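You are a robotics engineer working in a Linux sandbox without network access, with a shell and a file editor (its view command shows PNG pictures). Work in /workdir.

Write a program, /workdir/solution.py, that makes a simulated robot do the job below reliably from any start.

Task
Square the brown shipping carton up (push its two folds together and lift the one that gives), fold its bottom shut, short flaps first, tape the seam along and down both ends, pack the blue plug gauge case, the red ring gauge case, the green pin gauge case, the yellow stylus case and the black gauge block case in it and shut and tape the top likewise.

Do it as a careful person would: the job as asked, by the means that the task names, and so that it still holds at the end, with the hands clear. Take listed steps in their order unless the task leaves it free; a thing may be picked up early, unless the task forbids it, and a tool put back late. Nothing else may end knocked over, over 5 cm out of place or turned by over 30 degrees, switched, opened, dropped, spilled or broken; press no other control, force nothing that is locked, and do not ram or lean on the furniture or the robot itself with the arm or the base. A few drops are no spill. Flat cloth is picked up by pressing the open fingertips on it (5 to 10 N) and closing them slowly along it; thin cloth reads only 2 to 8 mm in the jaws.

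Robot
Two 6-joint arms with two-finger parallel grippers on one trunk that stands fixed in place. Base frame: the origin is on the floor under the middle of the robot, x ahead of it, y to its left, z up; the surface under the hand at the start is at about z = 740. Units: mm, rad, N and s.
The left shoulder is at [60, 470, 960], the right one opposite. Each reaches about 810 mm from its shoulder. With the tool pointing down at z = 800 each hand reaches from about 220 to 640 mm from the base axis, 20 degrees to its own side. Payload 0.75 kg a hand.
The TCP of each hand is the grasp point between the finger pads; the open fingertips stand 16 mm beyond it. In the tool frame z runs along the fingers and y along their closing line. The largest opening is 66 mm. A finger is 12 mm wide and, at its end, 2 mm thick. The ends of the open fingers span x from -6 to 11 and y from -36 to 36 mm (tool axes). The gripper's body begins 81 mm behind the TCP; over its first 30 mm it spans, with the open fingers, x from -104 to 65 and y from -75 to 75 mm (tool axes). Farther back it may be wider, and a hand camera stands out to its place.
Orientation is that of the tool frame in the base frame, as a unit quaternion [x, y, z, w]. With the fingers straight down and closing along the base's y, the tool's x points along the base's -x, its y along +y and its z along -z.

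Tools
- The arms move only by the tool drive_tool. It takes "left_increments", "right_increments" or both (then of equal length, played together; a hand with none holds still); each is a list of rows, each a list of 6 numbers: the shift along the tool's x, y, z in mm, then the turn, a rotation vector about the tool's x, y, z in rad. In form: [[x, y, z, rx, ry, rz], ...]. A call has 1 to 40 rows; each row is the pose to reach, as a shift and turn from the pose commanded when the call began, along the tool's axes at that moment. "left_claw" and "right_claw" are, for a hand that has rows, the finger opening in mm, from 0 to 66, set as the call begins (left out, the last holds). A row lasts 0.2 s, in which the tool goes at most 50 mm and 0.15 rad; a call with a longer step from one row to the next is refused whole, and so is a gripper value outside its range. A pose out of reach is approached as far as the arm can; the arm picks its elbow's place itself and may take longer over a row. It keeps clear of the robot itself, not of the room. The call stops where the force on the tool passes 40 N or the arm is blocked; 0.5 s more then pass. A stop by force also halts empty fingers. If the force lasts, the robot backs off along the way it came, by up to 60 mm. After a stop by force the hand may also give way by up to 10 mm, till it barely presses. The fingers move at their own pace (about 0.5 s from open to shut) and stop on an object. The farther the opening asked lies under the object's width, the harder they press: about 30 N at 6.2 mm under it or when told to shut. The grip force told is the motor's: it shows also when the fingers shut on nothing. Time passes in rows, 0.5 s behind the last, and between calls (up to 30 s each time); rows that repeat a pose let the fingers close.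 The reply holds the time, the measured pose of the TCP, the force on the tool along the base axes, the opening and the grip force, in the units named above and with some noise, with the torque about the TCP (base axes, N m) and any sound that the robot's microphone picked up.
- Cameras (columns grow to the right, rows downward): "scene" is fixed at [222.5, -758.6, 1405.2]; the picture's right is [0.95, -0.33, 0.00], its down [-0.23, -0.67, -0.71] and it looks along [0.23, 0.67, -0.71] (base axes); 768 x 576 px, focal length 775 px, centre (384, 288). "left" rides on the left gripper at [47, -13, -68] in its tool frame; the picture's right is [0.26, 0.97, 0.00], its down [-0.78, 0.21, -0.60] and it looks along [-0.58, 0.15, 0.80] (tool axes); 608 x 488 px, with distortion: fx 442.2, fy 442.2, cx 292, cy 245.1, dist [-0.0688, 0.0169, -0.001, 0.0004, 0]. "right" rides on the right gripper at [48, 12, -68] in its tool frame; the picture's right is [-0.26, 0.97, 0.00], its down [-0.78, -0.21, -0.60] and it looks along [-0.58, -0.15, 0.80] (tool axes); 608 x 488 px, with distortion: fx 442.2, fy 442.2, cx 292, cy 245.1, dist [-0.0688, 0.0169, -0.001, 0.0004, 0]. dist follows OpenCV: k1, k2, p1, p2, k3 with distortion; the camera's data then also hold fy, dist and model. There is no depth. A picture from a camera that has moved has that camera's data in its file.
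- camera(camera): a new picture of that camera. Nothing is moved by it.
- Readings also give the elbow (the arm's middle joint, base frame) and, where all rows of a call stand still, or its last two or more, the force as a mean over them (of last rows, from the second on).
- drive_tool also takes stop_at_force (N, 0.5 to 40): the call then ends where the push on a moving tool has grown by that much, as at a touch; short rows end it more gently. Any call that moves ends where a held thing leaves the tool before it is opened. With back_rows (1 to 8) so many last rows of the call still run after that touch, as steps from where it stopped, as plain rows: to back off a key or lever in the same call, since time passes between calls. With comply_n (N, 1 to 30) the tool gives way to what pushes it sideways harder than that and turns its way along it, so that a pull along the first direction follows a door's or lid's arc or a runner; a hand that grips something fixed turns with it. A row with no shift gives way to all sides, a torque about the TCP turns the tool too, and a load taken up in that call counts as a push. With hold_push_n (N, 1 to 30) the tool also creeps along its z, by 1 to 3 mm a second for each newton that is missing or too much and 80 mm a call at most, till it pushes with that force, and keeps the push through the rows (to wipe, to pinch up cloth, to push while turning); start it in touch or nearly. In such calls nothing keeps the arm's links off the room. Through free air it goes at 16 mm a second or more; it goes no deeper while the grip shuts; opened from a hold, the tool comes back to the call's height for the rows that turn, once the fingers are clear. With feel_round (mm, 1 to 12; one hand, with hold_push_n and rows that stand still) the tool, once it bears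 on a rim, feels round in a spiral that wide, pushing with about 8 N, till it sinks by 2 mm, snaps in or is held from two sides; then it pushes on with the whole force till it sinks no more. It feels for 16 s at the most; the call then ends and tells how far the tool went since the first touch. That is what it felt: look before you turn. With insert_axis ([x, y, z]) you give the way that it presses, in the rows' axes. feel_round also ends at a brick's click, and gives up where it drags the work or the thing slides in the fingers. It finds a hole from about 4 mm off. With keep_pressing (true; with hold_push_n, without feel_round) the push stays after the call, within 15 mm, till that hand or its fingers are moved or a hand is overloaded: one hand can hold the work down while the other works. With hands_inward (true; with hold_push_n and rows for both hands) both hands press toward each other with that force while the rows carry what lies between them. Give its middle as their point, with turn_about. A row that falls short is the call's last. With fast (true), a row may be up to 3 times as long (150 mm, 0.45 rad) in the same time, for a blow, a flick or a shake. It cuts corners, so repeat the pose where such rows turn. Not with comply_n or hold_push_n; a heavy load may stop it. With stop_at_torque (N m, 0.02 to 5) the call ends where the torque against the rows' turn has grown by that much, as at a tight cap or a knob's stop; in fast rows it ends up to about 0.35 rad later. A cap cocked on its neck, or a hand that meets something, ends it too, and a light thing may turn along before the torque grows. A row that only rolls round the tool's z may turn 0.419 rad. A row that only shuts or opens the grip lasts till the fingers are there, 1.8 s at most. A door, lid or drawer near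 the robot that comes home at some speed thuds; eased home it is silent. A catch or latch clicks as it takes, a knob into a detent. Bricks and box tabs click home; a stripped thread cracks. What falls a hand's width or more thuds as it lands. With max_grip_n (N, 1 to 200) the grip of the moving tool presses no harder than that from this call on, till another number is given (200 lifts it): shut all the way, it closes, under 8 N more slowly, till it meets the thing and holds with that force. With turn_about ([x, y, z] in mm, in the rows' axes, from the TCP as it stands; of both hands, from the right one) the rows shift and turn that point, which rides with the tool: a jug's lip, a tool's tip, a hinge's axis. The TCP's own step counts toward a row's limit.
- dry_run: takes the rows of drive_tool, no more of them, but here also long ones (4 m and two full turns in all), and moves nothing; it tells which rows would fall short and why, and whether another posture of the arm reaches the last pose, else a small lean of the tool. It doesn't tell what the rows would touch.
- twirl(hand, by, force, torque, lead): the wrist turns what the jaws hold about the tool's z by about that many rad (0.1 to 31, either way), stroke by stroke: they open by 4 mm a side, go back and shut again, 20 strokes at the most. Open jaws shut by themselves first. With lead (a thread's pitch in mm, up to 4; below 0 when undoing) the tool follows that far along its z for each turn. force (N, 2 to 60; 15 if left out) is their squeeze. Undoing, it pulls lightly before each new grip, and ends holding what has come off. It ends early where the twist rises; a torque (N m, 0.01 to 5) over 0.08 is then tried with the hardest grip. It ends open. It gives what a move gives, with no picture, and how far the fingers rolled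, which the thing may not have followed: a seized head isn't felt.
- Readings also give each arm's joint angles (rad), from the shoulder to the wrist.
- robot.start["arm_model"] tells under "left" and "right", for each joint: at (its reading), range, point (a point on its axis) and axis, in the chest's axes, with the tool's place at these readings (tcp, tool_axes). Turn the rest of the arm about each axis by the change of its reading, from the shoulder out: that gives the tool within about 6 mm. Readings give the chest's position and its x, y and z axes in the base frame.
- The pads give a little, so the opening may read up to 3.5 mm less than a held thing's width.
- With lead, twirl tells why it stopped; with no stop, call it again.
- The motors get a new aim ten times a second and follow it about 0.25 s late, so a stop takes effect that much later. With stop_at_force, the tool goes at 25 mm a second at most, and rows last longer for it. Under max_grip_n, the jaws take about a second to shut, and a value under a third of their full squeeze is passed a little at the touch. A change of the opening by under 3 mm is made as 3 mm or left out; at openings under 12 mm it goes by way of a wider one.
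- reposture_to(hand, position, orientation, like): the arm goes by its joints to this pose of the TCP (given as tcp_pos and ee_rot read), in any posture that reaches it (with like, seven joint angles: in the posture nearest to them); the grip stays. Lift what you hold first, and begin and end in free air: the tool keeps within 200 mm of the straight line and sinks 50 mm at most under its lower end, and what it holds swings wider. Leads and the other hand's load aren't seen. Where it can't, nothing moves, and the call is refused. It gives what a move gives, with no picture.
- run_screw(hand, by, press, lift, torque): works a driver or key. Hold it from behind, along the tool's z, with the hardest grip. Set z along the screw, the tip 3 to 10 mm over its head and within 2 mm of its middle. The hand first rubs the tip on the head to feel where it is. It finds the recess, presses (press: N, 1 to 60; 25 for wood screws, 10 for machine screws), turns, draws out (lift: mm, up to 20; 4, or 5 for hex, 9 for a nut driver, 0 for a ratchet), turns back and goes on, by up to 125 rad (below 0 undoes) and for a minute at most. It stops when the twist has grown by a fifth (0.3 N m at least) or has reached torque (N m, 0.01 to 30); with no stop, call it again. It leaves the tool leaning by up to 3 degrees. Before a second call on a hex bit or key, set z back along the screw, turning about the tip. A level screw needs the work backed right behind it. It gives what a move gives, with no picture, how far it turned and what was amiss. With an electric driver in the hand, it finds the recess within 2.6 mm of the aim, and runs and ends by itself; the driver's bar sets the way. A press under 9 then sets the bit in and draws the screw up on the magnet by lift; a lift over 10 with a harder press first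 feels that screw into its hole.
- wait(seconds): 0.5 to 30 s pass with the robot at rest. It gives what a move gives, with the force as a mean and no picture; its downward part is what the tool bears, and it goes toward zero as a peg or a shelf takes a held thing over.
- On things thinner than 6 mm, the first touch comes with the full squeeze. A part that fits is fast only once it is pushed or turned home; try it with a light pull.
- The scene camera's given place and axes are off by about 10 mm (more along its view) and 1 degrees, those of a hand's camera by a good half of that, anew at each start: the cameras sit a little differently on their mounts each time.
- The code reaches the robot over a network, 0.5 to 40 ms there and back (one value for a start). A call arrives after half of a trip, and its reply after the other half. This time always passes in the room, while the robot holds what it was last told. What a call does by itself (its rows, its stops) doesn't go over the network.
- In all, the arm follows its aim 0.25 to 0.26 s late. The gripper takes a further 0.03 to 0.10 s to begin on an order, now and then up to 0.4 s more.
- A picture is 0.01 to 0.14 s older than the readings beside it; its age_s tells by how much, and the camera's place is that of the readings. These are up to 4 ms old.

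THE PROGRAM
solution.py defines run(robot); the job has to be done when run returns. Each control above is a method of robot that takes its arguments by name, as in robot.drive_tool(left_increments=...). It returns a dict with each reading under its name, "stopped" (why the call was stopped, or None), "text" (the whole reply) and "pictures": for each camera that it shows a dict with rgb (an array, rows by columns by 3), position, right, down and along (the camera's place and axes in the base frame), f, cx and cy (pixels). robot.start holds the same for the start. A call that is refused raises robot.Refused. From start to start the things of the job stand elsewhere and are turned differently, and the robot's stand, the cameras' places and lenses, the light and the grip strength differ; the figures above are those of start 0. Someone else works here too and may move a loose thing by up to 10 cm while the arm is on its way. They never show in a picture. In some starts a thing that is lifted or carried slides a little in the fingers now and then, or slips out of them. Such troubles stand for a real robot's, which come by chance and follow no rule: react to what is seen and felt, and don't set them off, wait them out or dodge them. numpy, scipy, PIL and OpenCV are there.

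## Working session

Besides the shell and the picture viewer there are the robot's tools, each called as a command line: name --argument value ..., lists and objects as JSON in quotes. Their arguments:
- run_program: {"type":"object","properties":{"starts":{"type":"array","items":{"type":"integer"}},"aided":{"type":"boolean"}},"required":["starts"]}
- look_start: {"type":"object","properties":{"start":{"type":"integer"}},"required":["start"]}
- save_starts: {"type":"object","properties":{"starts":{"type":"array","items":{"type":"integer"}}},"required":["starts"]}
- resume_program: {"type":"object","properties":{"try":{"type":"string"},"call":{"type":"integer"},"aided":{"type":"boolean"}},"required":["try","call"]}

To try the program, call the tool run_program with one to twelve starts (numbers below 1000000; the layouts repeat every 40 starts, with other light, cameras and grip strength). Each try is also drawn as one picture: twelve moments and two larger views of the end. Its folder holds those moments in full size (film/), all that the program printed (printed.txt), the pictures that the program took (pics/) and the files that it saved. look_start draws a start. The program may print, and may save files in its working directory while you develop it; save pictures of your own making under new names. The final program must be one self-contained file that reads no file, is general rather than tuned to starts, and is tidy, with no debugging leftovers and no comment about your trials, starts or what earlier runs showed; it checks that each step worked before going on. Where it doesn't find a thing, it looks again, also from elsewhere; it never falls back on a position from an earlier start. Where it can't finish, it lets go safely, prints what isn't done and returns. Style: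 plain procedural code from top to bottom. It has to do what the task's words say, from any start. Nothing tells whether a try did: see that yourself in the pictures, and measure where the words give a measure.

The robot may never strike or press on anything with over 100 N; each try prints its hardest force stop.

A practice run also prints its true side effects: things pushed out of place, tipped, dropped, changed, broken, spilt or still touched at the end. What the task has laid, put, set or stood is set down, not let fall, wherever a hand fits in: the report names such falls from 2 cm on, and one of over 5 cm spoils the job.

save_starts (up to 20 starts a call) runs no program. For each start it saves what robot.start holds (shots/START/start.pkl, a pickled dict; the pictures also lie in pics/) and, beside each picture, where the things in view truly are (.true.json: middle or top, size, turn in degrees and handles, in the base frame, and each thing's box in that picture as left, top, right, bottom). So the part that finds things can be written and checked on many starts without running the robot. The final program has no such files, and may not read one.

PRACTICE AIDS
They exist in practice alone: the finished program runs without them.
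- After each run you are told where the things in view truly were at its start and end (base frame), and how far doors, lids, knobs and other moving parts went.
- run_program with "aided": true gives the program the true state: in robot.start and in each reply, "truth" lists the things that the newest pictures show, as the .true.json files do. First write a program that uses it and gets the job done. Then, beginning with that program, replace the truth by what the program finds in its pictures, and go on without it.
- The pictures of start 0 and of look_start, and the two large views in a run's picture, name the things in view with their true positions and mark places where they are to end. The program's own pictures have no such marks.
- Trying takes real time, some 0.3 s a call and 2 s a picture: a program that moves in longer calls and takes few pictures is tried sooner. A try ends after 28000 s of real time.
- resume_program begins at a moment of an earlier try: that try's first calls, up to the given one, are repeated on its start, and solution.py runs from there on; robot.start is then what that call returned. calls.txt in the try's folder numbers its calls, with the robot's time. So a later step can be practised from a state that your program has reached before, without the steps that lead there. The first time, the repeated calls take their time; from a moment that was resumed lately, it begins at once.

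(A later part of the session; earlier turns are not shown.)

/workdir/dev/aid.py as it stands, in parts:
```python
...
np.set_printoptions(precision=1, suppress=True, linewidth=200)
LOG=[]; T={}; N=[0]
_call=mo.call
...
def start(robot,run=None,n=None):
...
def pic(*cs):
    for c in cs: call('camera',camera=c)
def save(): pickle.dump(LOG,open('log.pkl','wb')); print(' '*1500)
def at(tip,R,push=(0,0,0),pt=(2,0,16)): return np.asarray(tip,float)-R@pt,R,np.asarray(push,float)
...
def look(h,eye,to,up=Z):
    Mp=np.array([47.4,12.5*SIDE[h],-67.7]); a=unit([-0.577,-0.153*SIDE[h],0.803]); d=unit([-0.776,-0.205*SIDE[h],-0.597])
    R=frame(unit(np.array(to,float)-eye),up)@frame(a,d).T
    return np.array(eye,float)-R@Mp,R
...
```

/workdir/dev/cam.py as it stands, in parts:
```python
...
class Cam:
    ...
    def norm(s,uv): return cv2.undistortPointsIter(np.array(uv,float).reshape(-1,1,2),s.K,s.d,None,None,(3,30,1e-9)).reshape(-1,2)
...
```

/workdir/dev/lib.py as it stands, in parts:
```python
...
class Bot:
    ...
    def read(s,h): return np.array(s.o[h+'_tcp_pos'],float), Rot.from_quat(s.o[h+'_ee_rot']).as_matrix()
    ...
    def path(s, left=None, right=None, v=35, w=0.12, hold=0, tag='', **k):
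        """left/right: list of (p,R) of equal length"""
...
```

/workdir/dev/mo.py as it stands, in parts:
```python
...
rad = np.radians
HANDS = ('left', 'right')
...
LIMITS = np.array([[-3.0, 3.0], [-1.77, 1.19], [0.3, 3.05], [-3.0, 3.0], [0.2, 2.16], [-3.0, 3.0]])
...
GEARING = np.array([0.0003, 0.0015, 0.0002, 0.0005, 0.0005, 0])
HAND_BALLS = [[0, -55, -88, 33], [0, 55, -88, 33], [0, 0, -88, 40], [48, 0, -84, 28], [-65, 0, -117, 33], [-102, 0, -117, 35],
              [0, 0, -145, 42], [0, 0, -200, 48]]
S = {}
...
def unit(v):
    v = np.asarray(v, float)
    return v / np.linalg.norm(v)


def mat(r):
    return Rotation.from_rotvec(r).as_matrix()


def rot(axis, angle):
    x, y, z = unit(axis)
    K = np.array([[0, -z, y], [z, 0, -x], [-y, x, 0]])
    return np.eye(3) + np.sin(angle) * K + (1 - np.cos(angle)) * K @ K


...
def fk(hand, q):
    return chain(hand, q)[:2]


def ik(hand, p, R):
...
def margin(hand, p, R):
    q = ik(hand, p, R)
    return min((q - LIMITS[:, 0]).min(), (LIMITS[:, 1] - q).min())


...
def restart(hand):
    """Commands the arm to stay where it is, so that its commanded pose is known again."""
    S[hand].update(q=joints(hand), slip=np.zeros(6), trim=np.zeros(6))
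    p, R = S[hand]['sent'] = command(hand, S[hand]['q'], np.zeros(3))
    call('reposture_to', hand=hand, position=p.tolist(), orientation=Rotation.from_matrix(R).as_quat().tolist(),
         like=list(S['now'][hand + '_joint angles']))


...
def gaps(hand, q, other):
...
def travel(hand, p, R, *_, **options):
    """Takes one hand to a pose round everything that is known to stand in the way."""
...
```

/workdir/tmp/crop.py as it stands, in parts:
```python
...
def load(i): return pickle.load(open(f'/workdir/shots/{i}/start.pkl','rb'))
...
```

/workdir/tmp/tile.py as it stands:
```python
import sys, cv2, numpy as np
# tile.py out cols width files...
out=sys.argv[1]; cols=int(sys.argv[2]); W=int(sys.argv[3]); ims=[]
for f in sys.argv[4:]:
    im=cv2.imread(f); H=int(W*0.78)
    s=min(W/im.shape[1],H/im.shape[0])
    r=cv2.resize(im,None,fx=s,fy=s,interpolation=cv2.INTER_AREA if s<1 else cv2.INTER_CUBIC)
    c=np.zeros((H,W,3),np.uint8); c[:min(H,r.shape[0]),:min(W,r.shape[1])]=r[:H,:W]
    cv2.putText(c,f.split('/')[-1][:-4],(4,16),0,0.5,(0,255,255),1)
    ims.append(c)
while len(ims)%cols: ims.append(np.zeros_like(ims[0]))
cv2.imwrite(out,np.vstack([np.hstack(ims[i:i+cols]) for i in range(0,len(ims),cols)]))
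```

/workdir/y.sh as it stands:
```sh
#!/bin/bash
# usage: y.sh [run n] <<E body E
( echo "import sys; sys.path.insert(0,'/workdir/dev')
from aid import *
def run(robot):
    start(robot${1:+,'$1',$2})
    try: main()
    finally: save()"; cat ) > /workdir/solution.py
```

View /workdir/tmp/a.png

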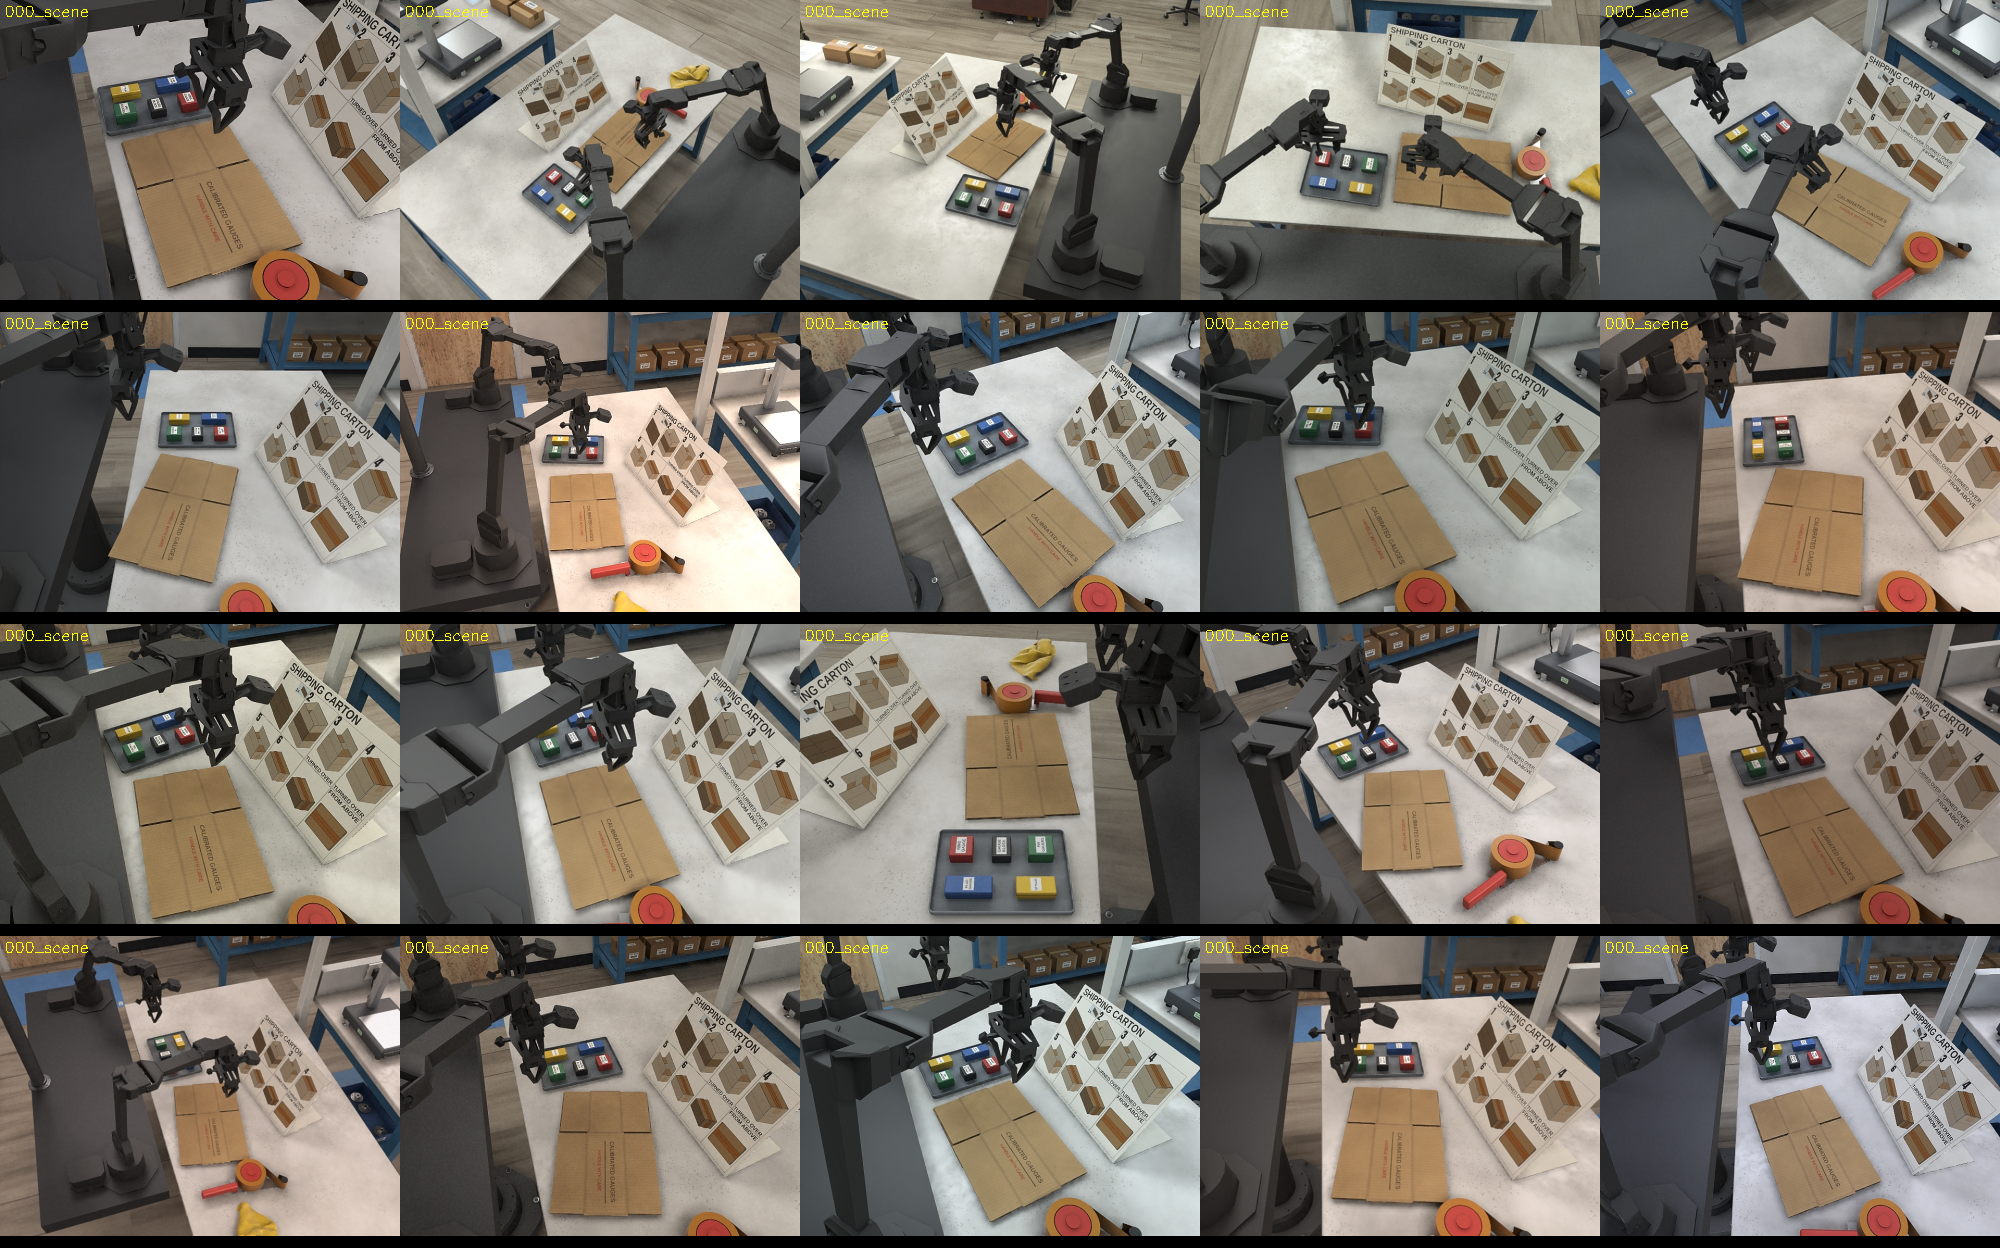

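View /workdir/tmp/b.png

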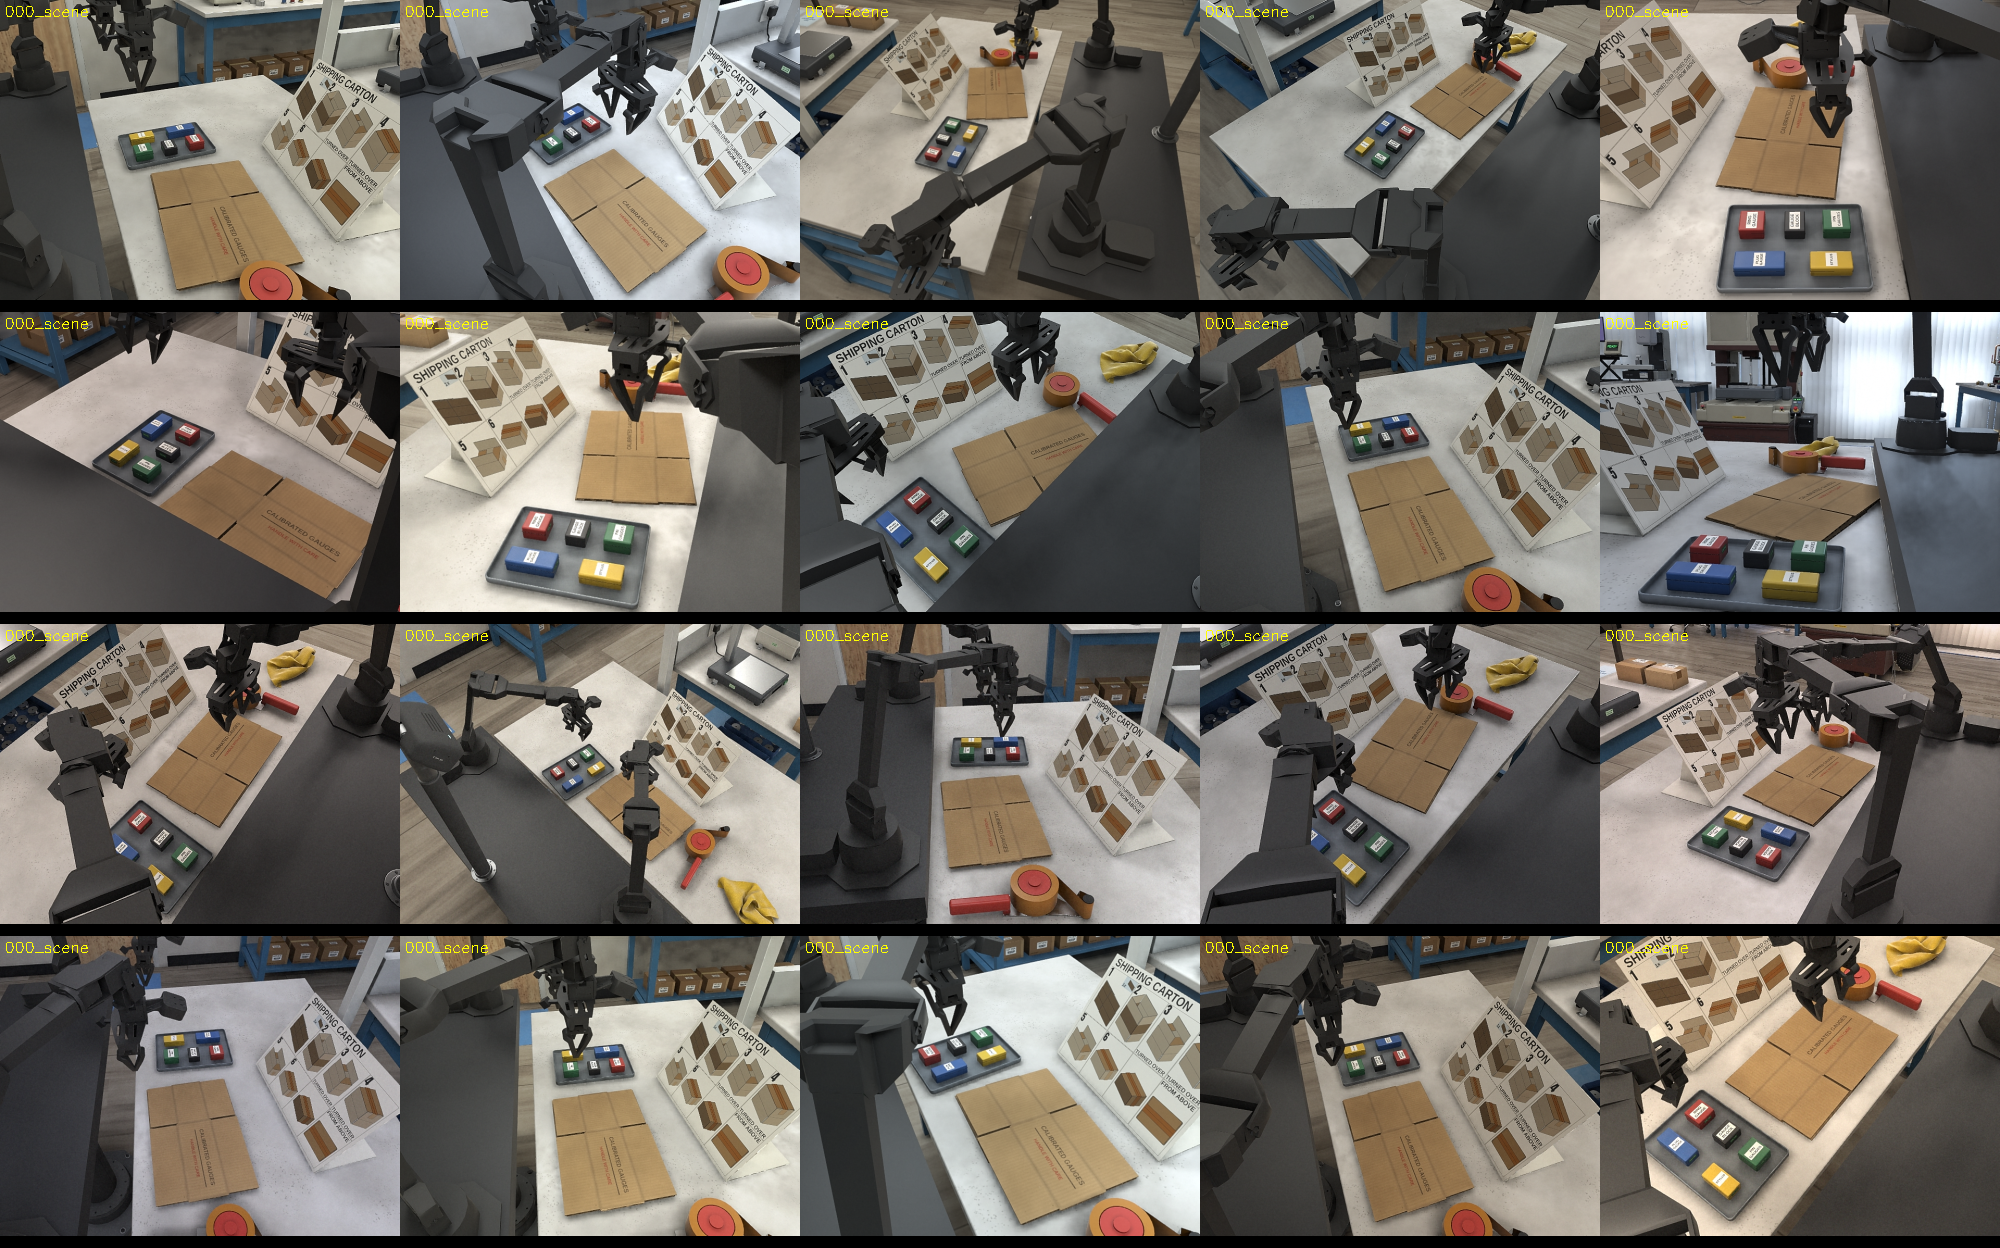

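```bash
cd /workdir; cat dev/cam.py tmp/sfm.py tmp/ba.py; grep -n "OFF" -A2 dev/lib.py | head -12; sed -n '/def carton_truth/,/^def /p' dev/lib.py | head -40
```

```text
import numpy as np, cv2
class Cam:
    def __init__(s,d):
        s.p=np.array(d['position'],float); R=np.column_stack([d['right'],d['down'],d['along']]); U,_,V=np.linalg.svd(R); s.R=U@V
        s.K=np.array([[d['f'],0,d['cx']],[0,d.get('fy',d['f']),d['cy']],[0,0,1.]]); s.d=np.array(d.get('dist',np.zeros(5)),float); s.im=d.get('rgb')
    def proj(s,P):
        c=(np.asarray(P,float)-s.p)@s.R; z=np.maximum(c[...,2],1e-3); x=c[...,0]/z; y=c[...,1]/z; r=np.minimum(x*x+y*y,4); k1,k2,p1,p2,k3=s.d
        g=1+r*(k1+r*(k2+r*k3))
        return np.stack([s.K[0,0]*(x*g+2*p1*x*y+p2*(r+2*x*x))+s.K[0,2],s.K[1,1]*(y*g+p1*(r+2*y*y)+2*p2*x*y)+s.K[1,2]],-1)
    def norm(s,uv): return cv2.undistortPointsIter(np.array(uv,float).reshape(-1,1,2),s.K,s.d,None,None,(3,30,1e-9)).reshape(-1,2)
    def ray(s,uv):
        n=s.norm(uv); return np.c_[n,np.ones(len(n))]@s.R.T
    def hit(s,uv,z):
        r=s.ray(uv); return s.p+r*((z-s.p[2])/r[:,2])[:,None]
    def ortho(s,x0,x1,y0,y1,z,res=1.,im=None,interp=cv2.INTER_LINEAR):
        """rows: x from x1 down to x0; columns: y from y1 down to y0"""
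        xs=np.arange(x1,x0,-res); ys=np.arange(y1,y0,-res); P=np.stack(np.broadcast_arrays(xs[:,None],ys[None,:],float(z)),-1)
        uv=s.proj(P).astype(np.float32); uv[((P-s.p)@s.R[:,2])<10]=-10
        return cv2.remap(s.im if im is None else im,uv[...,0],uv[...,1],interp)
import sys,pickle; sys.path.insert(0,'/workdir/dev')
from kin import *; from cam import *
from scipy.optimize import least_squares
from scipy.sparse import lil_matrix
run=sys.argv[1]
L=pickle.load(open(f'/workdir/runs/{run}/log.pkl','rb'))
V=[];last={}
for l in L:
    last.update(l)
    if l['n']==0: continue
    for c,p in l['pictures'].items():
        if c!='scene' and last[c+'_gripper_width']>60: V.append(dict(h=c,cam=Cam(p),q=np.delete(last[c+'_joint angles'],2),p=np.array(last[c+'_tcp_pos']),R=Rot.from_quat(last[c+'_ee_rot']).as_matrix(),n=l['n']))
print(len(V))
M={}
for h in('left','right'):
    g=np.percentile([v['cam'].im.max(2) for v in V if v['h']==h],80,axis=0)
    M[h]=cv2.erode((g>90).astype(np.uint8),np.ones((13,13)))
sift=cv2.SIFT_create(3000,contrastThreshold=0.012)
for v in V:
    c=v['cam']; res=0.6
    o=c.ortho(200,800,-700,400,745,res); m=c.ortho(200,800,-700,400,745,res,im=M[v['h']],interp=0)
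    m=cv2.erode(m,np.ones((7,7)))
    k,d=sift.detectAndCompute(cv2.GaussianBlur(cv2.cvtColor(o,cv2.COLOR_RGB2GRAY),(0,0),0.7),m)
    k=np.array([x.pt for x in k]); P=np.c_[800-k[:,1]*res,400-k[:,0]*res,np.full(len(k),745.)]
    ok=np.linalg.norm(P-c.p,axis=1)<520
    v['P']=P[ok]; v['d']=d[ok]; v['nrm']=c.norm(c.proj(P[ok]))
par={}
def find(a):
    while par.setdefault(a,a)!=a: a=par[a]
    return a
bf=cv2.BFMatcher(); np_=0
for i,a in enumerate(V):
    for j,b in enumerate(V[:i]):
        if min(len(a['d']),len(b['d']))<10: continue
        m=[(x.queryIdx,x.trainIdx) for x,y in bf.knnMatch(a['d'],b['d'],k=2) if x.distance<0.7*y.distance]
        if len(m)<12: continue
        m=np.array(m); m=m[np.linalg.norm(a['P'][m[:,0]]-b['P'][m[:,1]],axis=1)<90]
        if len(m)<12: continue
        H,inl=cv2.findHomography(a['P'][m[:,0],:2],b['P'][m[:,1],:2],cv2.RANSAC,3.0)
        if H is None or inl.sum()<12: continue
        np_+=1
        for x,y in m[inl.ravel()>0]: par[find((i,x))]=find((j,y))
T={}
for a in list(par): T.setdefault(find(a),[]).append(a)
T=[t for t in T.values() if len(t)>=4 and len({i for i,_ in t})==len(t)]
print('pairs',np_,'tracks',len(T))
ci=np.array([i for t in T for i,_ in t]); pi=np.array([k for k,t in enumerate(T) for _ in t]); ob=np.array([V[i]['nrm'][x] for t in T for i,x in t])
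P=np.array([np.mean([V[i]['P'][x] for i,x in t],0) for t in T])
for v in V: del v['d'],v['P'],v['nrm']
pickle.dump((V,ci,pi,ob,P),open(f'/workdir/tmp/sfm_{run}.pkl','wb'))
print(np.bincount(ci))
import sys,pickle; sys.path.insert(0,'/workdir/dev')
from kin import *; from cam import *
import scipy.sparse as sp
run=sys.argv[1]
V,ci,pi,ob,P=pickle.load(open(f'/workdir/tmp/sfm_{run}.pkl','rb'))
n=len(V); m=len(P); Cp=np.array([v['cam'].p for v in V]); CR=np.array([v['cam'].R for v in V]); Cp0=Cp.copy(); CR0=CR.copy(); P0=P.copy()
for it in range(40):
    d=P[pi]-Cp[ci]; c=np.einsum('ni,nij->nj',d,CR[ci]); r=(c[:,:2]/c[:,2:]-ob)*442
    Jc=np.zeros((len(r),2,3)); Jc[:,0,0]=Jc[:,1,1]=442/c[:,2]; Jc[:,:,2]=-442*c[:,:2]/c[:,2:]**2
    JP=np.einsum('nij,nkj->nik',Jc,CR[ci]); JR=np.cross(JP,d[:,None,:])
    e=np.linalg.norm(r,axis=1); s=max(1,30*0.7**it); w=1/np.sqrt(1+(e/s)**2)
    rows=np.repeat(np.arange(2*len(r)),6); A=sp.csr_matrix(((np.concatenate([-JP,JR],2)*w[:,None,None]).ravel(),(rows,(6*np.repeat(ci,2)[:,None]+np.arange(6)).ravel())),shape=(2*len(r),6*n))
    B=sp.csr_matrix(((JP*w[:,None,None]).ravel(),(np.repeat(np.arange(2*len(r)),3),(3*np.repeat(pi,2)[:,None]+np.arange(3)).ravel())),shape=(2*len(r),3*m))
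    rr=(r*w[:,None]).ravel(); wc=np.tile([1/30**2]*3+[1/0.2**2]*3,n); pc=np.c_[Cp-Cp0,Rot.from_matrix(CR@CR0.transpose(0,2,1)).as_rotvec()].ravel()
    Hpp=np.zeros((m,3,3)); np.add.at(Hpp,pi,np.einsum('nij,nik->njk',JP,JP)*(w*w)[:,None,None]); Hpp+=np.eye(3)/100**2
    Hi=sp.block_diag(list(np.linalg.inv(Hpp)),format='csr'); W=A.T@B; gp=B.T@rr+(P-P0).ravel()/100**2
    S=(A.T@A).toarray()+np.diag(wc)-(W@Hi@W.T).toarray(); dc=-np.linalg.solve(S,A.T@rr+wc*pc-W@(Hi@gp)); dp=-(Hi@(gp+W.T@dc))
    dc=dc.reshape(n,6); Cp+=dc[:,:3]; CR=Rot.from_rotvec(dc[:,3:]).as_matrix()@CR; P+=dp.reshape(m,3)
print('median err',np.median(e),(e<1.5).mean())
# table plane
best=0; rng=np.random.default_rng(0)
out=~((P[:,0]>260)&(P[:,0]<560)&(P[:,1]>-390)&(P[:,1]<270)); Q=P[out]
for k in range(3000):
    a,b,c=Q[rng.choice(len(Q),3,replace=False)]; nn=unit(np.cross(b-a,c-a))
    if abs(nn[2])<0.98: continue
    i=np.abs((Q-a)@nn)<0.8
    if i.sum()>best: best=i.sum(); I=i
c0=Q[I].mean(0); nn=np.linalg.svd(Q[I]-c0)[2][2]; nn*=np.sign(nn[2]); print('table',best,c0,nn)
G=Rot.align_vectors([Z],[nn])[0].as_matrix(); t=np.r_[c0[:2],740]-G@c0
P=P@G.T+t; Cp=Cp@G.T+t; CR=G@CR
for v,p,R,k in zip(V,Cp,CR,np.bincount(ci[e<1.5],minlength=n)):
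    v['c0']=(v['cam'].p,v['cam'].R); v['cam'].p=p; v['cam'].R=R; v['k']=k
pickle.dump((V,P),open(f'/workdir/tmp/ba_{run}.pkl','wb'))
M={}
for h in('left','right'):
    g=np.percentile([v['cam'].im.max(2) for v in V if v['h']==h],80,axis=0)
    M[h]=cv2.erode((g>90).astype(np.uint8),np.ones((13,13)))
S=[]
for v in V:
    if v['k']<100 or v['cam'].R[2,2]>-0.8: continue
    o=v['cam'].ortho(230,730,-620,320,751).astype(np.float32); m=v['cam'].ortho(230,730,-620,320,751,im=M[v['h']],interp=0); o[m==0]=np.nan; S.append(o)
o=np.nan_to_num(np.nanmedian(S,0)).astype(np.uint8); cv2.imwrite('/workdir/tmp/a.png',o[...,::-1])
6:OFF={'left':np.radians([0.33,0.1,0.1,-0.97,-0.47,0.]),'right':np.radians([0.47,0.0,-0.2,-1.53,0.37,0.42])}
7-def near(h,p,R,q0):
8-    c=[q for q in (ik(h,p,R),ik(h,p,R,True)) if q is not None]
--
14:        a,A=fk(h,q0); c,C=fk(h,q0+sg*OFF[h]); return p+c-a,C@A.T@R,q0
15:    return (*fk(h,q+sg*OFF[h]),q)
16-class Bot:
17-    def __init__(s, robot, cmd=None):
def carton_truth(things):
    """origin = middle of the front wall's inner face; columns: a (to the right wall), b (to the top), c (to the back wall)"""
    T={t['name'].replace('brown shipping carton','').strip():t for t in things if 'carton' in t['name']}
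    th=None
    for k in ('left wall','right wall','back wall'):
        if k in T: th=rad(T[k]['now'] if k!='back wall' else 180-T[k]['now'])
    def model(th):
        d=np.array([np.cos(th),0,np.sin(th)]); n=np.array([np.sin(th),0,-np.cos(th)])
        Wl={'front':(np.zeros(3),Z),'right':(115*X+80*d,-n),'back':(160*d,-Z),'left':(-115*X+80*d,n)}
        A=[];B=[]
        for k,t in T.items():
            w=k.split()
            if k=='': A.append(-1.5*Z);B.append(t['centre'])
            elif k=='inside': pass
            elif w[1]=='wall': m,i=Wl[w[0]]; A.append(m-1.5*i);B.append(t['centre'])
            else:
                m,i=Wl[w[0]]; s=1 if w[1]=='top' else -1; f=rad(t['now'])
                pv=m-1.5*i+s*Y*(50.5 if w[0] in('front','back') else 47)
                A+=[pv,pv+40*(np.cos(f)*s*Y+np.sin(f)*i)]; B+=[t['pivot'],t['centre']]
        A=np.array(A);B=np.array(B,float)
        U,S,V=np.linalg.svd((B-B.mean(0)).T@(A-A.mean(0))); R=U@np.diag([1,1,np.linalg.det(U@V)])@V
        p=B.mean(0)-R@A.mean(0)
        return np.abs(A@R.T+p-B).max(),p,R,th
    if th is None: return min((model(t) for t in rad(np.arange(0,130,1.))),key=lambda r:r[0])[1:]
    return model(th)[1:]
Bot.ct=lambda s: carton_truth(s.o['truth'])

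def look(h,eye,at,up=Z):
```

```bash
cd /workdir; python3 tmp/tile.py tmp/a.png 4 480 $(for s in 0 9 25 39; do echo shots/$s/pics/000_left.png shots/$s/pics/000_right.png; done); python3 - <<'E'
import pickle,numpy as np
np.set_printoptions(precision=2,suppress=True,linewidth=200)
L=[pickle.load(open(f'/workdir/shots/{s}/start.pkl','rb')) for s in range(40)]
for h in ('left','right'):
    P=np.array([l[h+'_tcp_pos'] for l in L]); print(h,P.min(0),P.max(0)); Q=np.array([l[h+'_joint angles'] for l in L]); print(Q.min(0),Q.max(0))
    print({k:v for k,v in L[3]['pictures'][h].items() if k!='rgb'})
    print(set(round(l['pictures'][h]['f'],0) for l in L))
print({k:v for k,v in L[3]['pictures']['scene'].items() if k!='rgb'})
print(np.array([l['pictures']['scene']['position'] for l in L]).round().astype(int).tolist())
E
```

```text
left [263.6   4.8 968.9] [ 423.2  715.8 1078. ]
[-0.74 -0.07  0.    0.55 -0.    1.3  -0.75] [1.09 0.81 0.   1.84 0.   1.85 1.09]
{'position': array([ 319. ,  189.4, 1090.7]), 'right': array([-0.25,  0.97,  0.01]), 'down': array([0.78, 0.2 , 0.59]), 'along': array([ 0.57,  0.16, -0.81]), 'f': 442.2, 'cx': 292.0, 'cy': 245.1, 'fy': 442.2, 'dist': array([-0.07,  0.02, -0.  ,  0.  ,  0.  ]), 'model': 'radial', 'age_s': 0.033}
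{442.0}
right [ 272.3 -377.5  970.6] [ 443.2  -12.1 1074.4]
[ 0.24 -0.02  0.    0.62 -0.    1.33  0.23] [1.1  0.67 0.   1.85 0.   1.89 1.1 ]
{'position': array([ 293.3,  -82.1, 1038.2]), 'right': array([ 0.26,  0.97, -0.01]), 'down': array([ 0.78, -0.2 ,  0.59]), 'along': array([ 0.57, -0.16, -0.81]), 'f': 442.2, 'cx': 292.0, 'cy': 245.1, 'fy': 442.2, 'dist': array([-0.07,  0.02, -0.  ,  0.  ,  0.  ]), 'model': 'radial', 'age_s': 0.037}
{442.0}
{'position': array([-103.3,  -28.7, 2051. ]), 'right': array([ 0.08, -1.  ,  0.  ]), 'down': array([-0.91, -0.07, -0.41]), 'along': array([ 0.41,  0.03, -0.91]), 'f': 791.3, 'cx': 384.0, 'cy': 288.0, 'age_s': 0.094}
[[222, -759, 1405], [-115, 733, 2156], [32, 1256, 1858], [-103, -29, 2051], [60, -698, 1870], [465, -710, 1457], [172, -1324, 1927], [239, -685, 1509], [245, -670, 1383], [322, -742, 1401], [213, -772, 1485], [255, -681, 1518], [393, 526, 1436], [-4, -971, 1652], [227, -764, 1373], [78, -1190, 2136], [326, -687, 1510], [182, -713, 1443], [359, -842, 1408], [353, -703, 1480], [193, -860, 1310], [79, -731, 1461], [134, 887, 1577], [-26, 661, 1704], [350, 623, 1391], [-202, -440, 1417], [175, 574, 1306], [-33, 422, 1541], [246, -706, 1404], [242, 655, 1046], [38, 393, 1573], [-299, -724, 2196], [256, -1168, 1492], [39, 385, 1504], [-27, 975, 1478], [402, -598, 1509], [296, -758, 1421], [111, -661, 1428], [255, -599, 1531], [53, 365, 1541]]
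```

View /workdir/tmp/a.png

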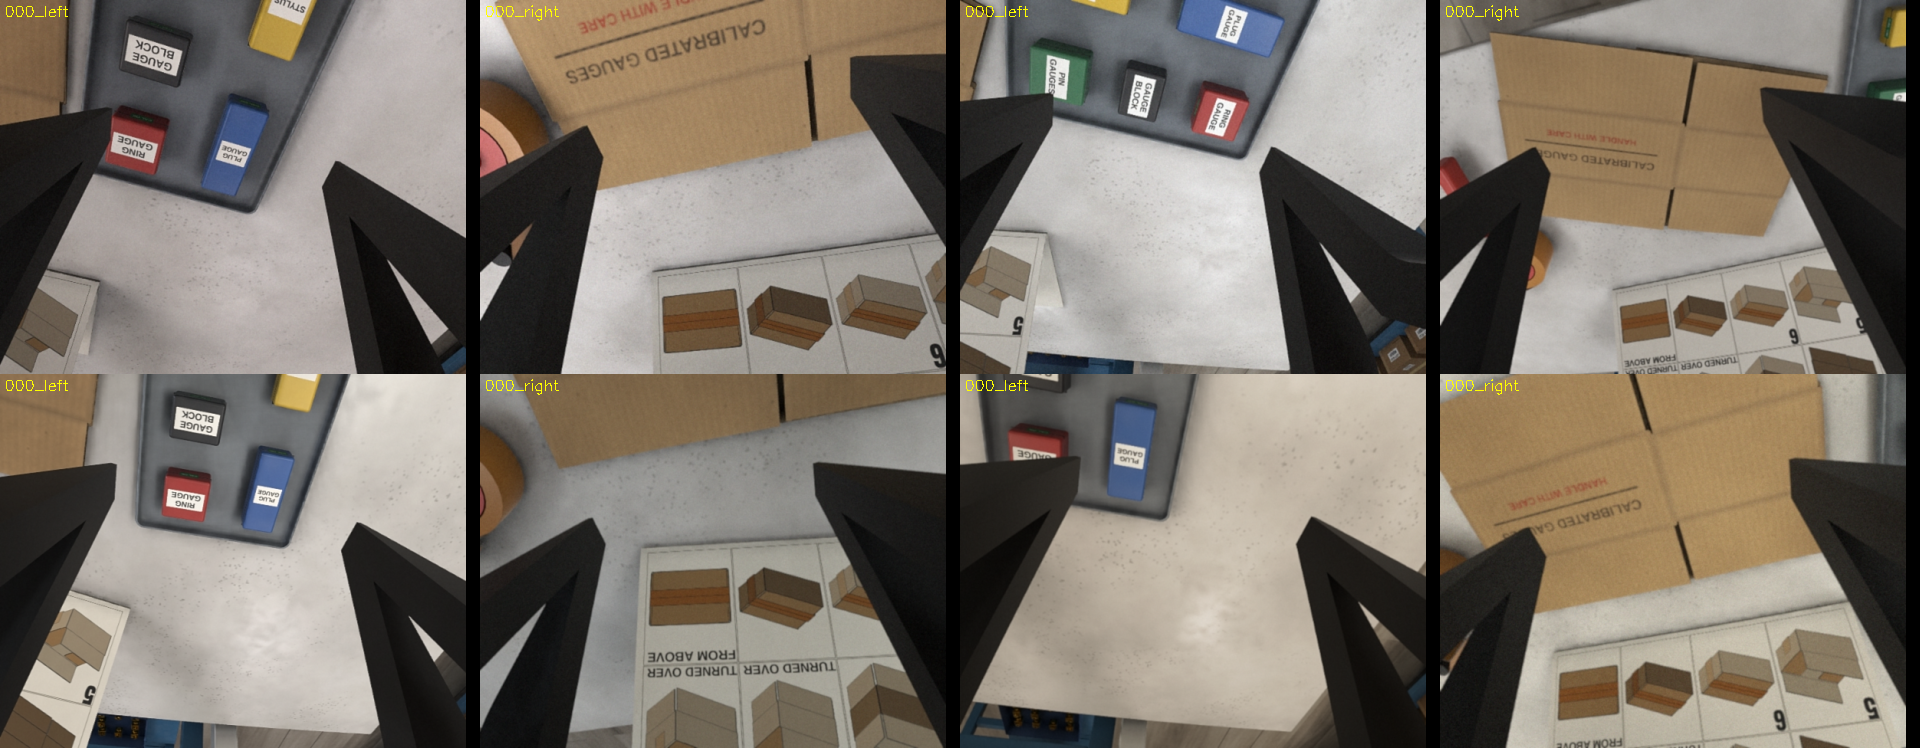

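```bash
cd /workdir; cat > tmp/design.py <<'E'
import sys; sys.path.insert(0,'/workdir/dev')
from aid import *
np.set_printoptions(precision=2,suppress=True,linewidth=200)
rng=np.random.default_rng(1)
h='right'
S.update(now={'left_gripper_width':66,'right_gripper_width':66},things={},left=dict(held=[]),right=dict(held=[]))
S['things']['table']=(np.array([500,0,700.]),np.eye(3),np.array([900,1500,140.]))
S['things']['card']=(np.array([500+108,-170,740+144.]),rot(Y,rad(37)),np.array([5,600,180.]))
far=np.array([[0,0,5000,1.]])
Mp=np.array([47.4,12.4,-67.4]); MR=np.array([[-.256,-.776,-.577],[.967,-.205,-.153],[0,-.597,.802]])
def cam(q,x):
    p,R=fk(h,q+x[:6]); return p+R@(Mp+x[6:9]*1000),R@MR@mat(x[9:])
G=np.array([[x,y,742.] for x in np.arange(200,720,40) for y in np.arange(-760,330,40)])
def seen(q):
    p,R=cam(q,np.zeros(12)); c=(G-p)@R; u=c[:,0]/c[:,2]*442+292; v=c[:,1]/c[:,2]*442+245
    return (c[:,2]>0)&(u>10)&(u<598)&(v>10)&(v<478)&((v<110)|((u>175)&(u<470)))&(np.linalg.norm(G-p,axis=1)<650),c
C=[]
while len(C)<1500:
    eye=rng.uniform([230,-650,980],[520,60,1230]); to=np.r_[np.clip(eye[:2]+rng.normal(size=2)*150,[330,-560],[560,100]),742]
    a=rng.uniform(0,2*np.pi); p,R=look(h,eye,to,np.array([np.cos(a),np.sin(a),0]))
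    if margin(h,p,R)<0.12: continue
    q=ik(h,p,R)
    if gaps(h,q,far).min()<25 or unit(to-eye)[2]>-0.75: continue
    m,c=seen(q)
    if m.sum()<45: continue
    p0,R0=cam(q,np.zeros(12)); J=[]
    for k in range(12):
        x=np.zeros(12); x[k]=1e-5; p1,R1=cam(q,x); c1=(G-p1)@R1; J.append(((c1[:,:2]/c1[:,2:]-c[:,:2]/c[:,2:])*442/1e-5))
    JP=np.zeros((len(G),2,3)); JP[:,0,0]=JP[:,1,1]=442/c[:,2]; JP[:,:,2]=-442*c[:,:2]/c[:,2:]**2
    C.append((q,m,np.stack(J,-1)*m[:,None,None],(JP@R0.T)*m[:,None,None]))
W=[]
while len(W)<60:
    q=rng.uniform(LIMITS[:,0],LIMITS[:,1]); p,R=fk(h,q)
    if 280<p[0]<520 and -520<p[1]<0 and 750<p[2]<1150 and R[2,2]<-0.1:
        W.append(np.stack([(fk(h,q+1e-5*e)[0]-p)/1e-5 for e in np.eye(6)],1))
W=np.vstack(W)[:,1:]
def score(ix):
    A=sum(np.einsum('nij,nik->jk',C[i][2],C[i][2]) for i in ix); B=sum(np.einsum('nij,nik->njk',C[i][2],C[i][3]) for i in ix); D=sum(np.einsum('nij,nik->njk',C[i][3],C[i][3]) for i in ix)+np.eye(3)*1e-4
    H=A-np.einsum('nij,njk,nlk->il',B,np.linalg.inv(D),B); H=H/16+np.diag(1/np.array([.03]*6+[.006]*3+[.01]*3)**2)
    V=np.linalg.inv(H)[1:6,1:6]; e=np.sqrt(np.einsum('ij,jk,ik->',W,V,W)/60)
    cnt=sum(C[i][1].astype(int) for i in ix); wt=np.where((G[:,1]<120)&(G[:,1]>-680),1,0.4)
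    return e+8*np.mean(wt*np.exp(-cnt/1.0)),e,np.mean(cnt>=1),np.mean(cnt>=2)
ix=list(rng.choice(len(C),10))
for it in range(4000):
    j=list(ix); j[it%10]=rng.integers(len(C))
    if it==0: best=score(ix)
    s=score(j)
    if s[0]<best[0]: ix,best=j,s
print(best)
Q=[C[i][0] for i in ix]; cur=np.array([.6,.2,1.6,0,1.4,.6]); order=[]
import itertools
def L(o): return sum(np.abs((a-b)*[3,3,2,1,1,1]).max() for a,b in zip([cur]+o,o))
for it in range(20000):
    a,b=sorted(rng.choice(11,2,replace=False)); n=Q[:a]+Q[a:b][::-1]+Q[b:]
    if L(n)<L(Q): Q=n
for q in Q:
    p,R=cam(q,np.zeros(12)); print(q.round(2).tolist(),p.round(),(p+R[:,2]*(742-p[2])/R[2,2]).round()[:2],seen(q)[0].sum())
E
time python3 tmp/design.py; python3 - <<'E'
import json,glob
z=set()
for s in range(40):
    for t in json.load(open(f'/workdir/shots/{s}/pics/000_scene.true.json'))['things']:
        if 'case' in t['name'] or 'tray' in t['name']: z.add((t['name'][:6],round(t['centre'][2]),tuple(t['size'])))
print(sorted(z))
E
```

```text
(np.float64(1.3830389840496926), np.float64(0.8420294055608467), np.float64(0.9972527472527473), np.float64(0.8873626373626373))
[0.54, 0.56, 0.78, 0.78, 1.38, 1.63] [ 472.  -79. 1206.] [511.  44.] 117
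[0.61, 0.85, 0.74, 0.2, 2.02, -1.19] [ 464. -211.  997.] [330. -44.] 74
[1.23, 0.83, 0.54, -0.92, 1.76, -2.51] [ 372.   26. 1129.] [ 440. -156.] 109
[0.65, 0.59, 1.39, -0.8, 2.02, -1.52] [ 454. -312. 1041.] [ 330. -487.] 82
[0.93, -0.03, 1.69, -0.55, 0.94, -1.81] [ 389. -190. 1160.] [435.   8.] 109
[1.43, -0.3, 2.27, -1.02, 1.4, -2.14] [ 231. -224. 1110.] [ 382. -422.] 123
[0.89, -0.02, 2.11, 1.59, 0.46, 0.53] [ 259.  -87. 1093.] [418. 100.] 101
[0.19, -0.31, 1.75, 0.41, 1.3, 1.58] [ 359. -319. 1215.] [ 471. -403.] 124
[-0.75, -0.05, 1.88, 0.71, 1.6, 0.31] [ 330. -577. 1119.] [ 486. -560.] 97
[-0.82, -0.8, 2.56, 1.21, 1.71, 1.37] [ 235. -452. 1157.] [ 330. -145.] 88
[('black ', 758, (50.0, 40.0, 28.0)), ('blue p', 758, (36.0, 90.0, 28.0)), ('green ', 760, (48.0, 52.0, 32.0)), ('grey o', 748, (190.0, 270.0, 16.0)), ('red ri', 759, (48.0, 48.0, 30.0)), ('yellow', 757, (36.0, 75.0, 26.0))]
real	0m16.330s
user	0m16.401s
sys	0m0.114s
```

```bash
cd /workdir; python3 - <<'E'
s=open('dev/mo.py').read()
s=s.replace("[48, 0, -84, 28], [-65, 0, -117, 33], [-102, 0, -117, 35],","[58, 0, -84, 30], [-55, 0, -117, 33], [-88, 0, -117, 33],")
open('dev/mo.py','w').write(s)
E
./y.sh <<'E'
VIEWS=[[0.54, 0.56, 0.78, 0.78, 1.38, 1.63],[0.61, 0.85, 0.74, 0.2, 2.02, -1.19],[1.23, 0.83, 0.54, -0.92, 1.76, -2.51],[0.65, 0.59, 1.39, -0.8, 2.02, -1.52],
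[0.93, -0.03, 1.69, -0.55, 0.94, -1.81],[1.43, -0.3, 2.27, -1.02, 1.4, -2.14],[0.89, -0.02, 2.11, 1.59, 0.46, 0.53],[0.19, -0.31, 1.75, 0.41, 1.3, 1.58],[-0.75, -0.05, 1.88, 0.71, 1.6, 0.31],[-0.82, -0.8, 2.56, 1.21, 1.71, 1.37]]
def main():
    S['things']['table']=(np.array([500,0,700.]),np.eye(3),np.array([900,1500,140.]))
    S['things']['card']=(np.array([608,-170,884.]),rot(Y,rad(37)),np.array([5,600,180.]))
    for h in HANDS: S[h]['offset']*=0; restart(h)
    for h in HANDS: travel(h,*fk(h,VIEWS[-1]),speed=40,turn=0.14)
    pic('scene')
    for h in HANDS:
        for q in VIEWS:
            travel(h,*fk(h,q),speed=40,turn=0.14,hold=1); pic(h)
    pic('scene')
    g=T.get('red tape gun'); print(g and (g['centre'],g['yaw']))
E
sed -i "s/def save(): pickle.dump(LOG,open('log.pkl','wb')); print(' '\*1500)/def save(): pickle.dump(LOG,open('log.pkl','wb')); print(' '*PAD[0])/; s/^LOG=\[\]; T={}; N=\[0\]/LOG=[]; T={}; N=[0]; PAD=[0]/" dev/aid.py
```

```text
(no output)
```

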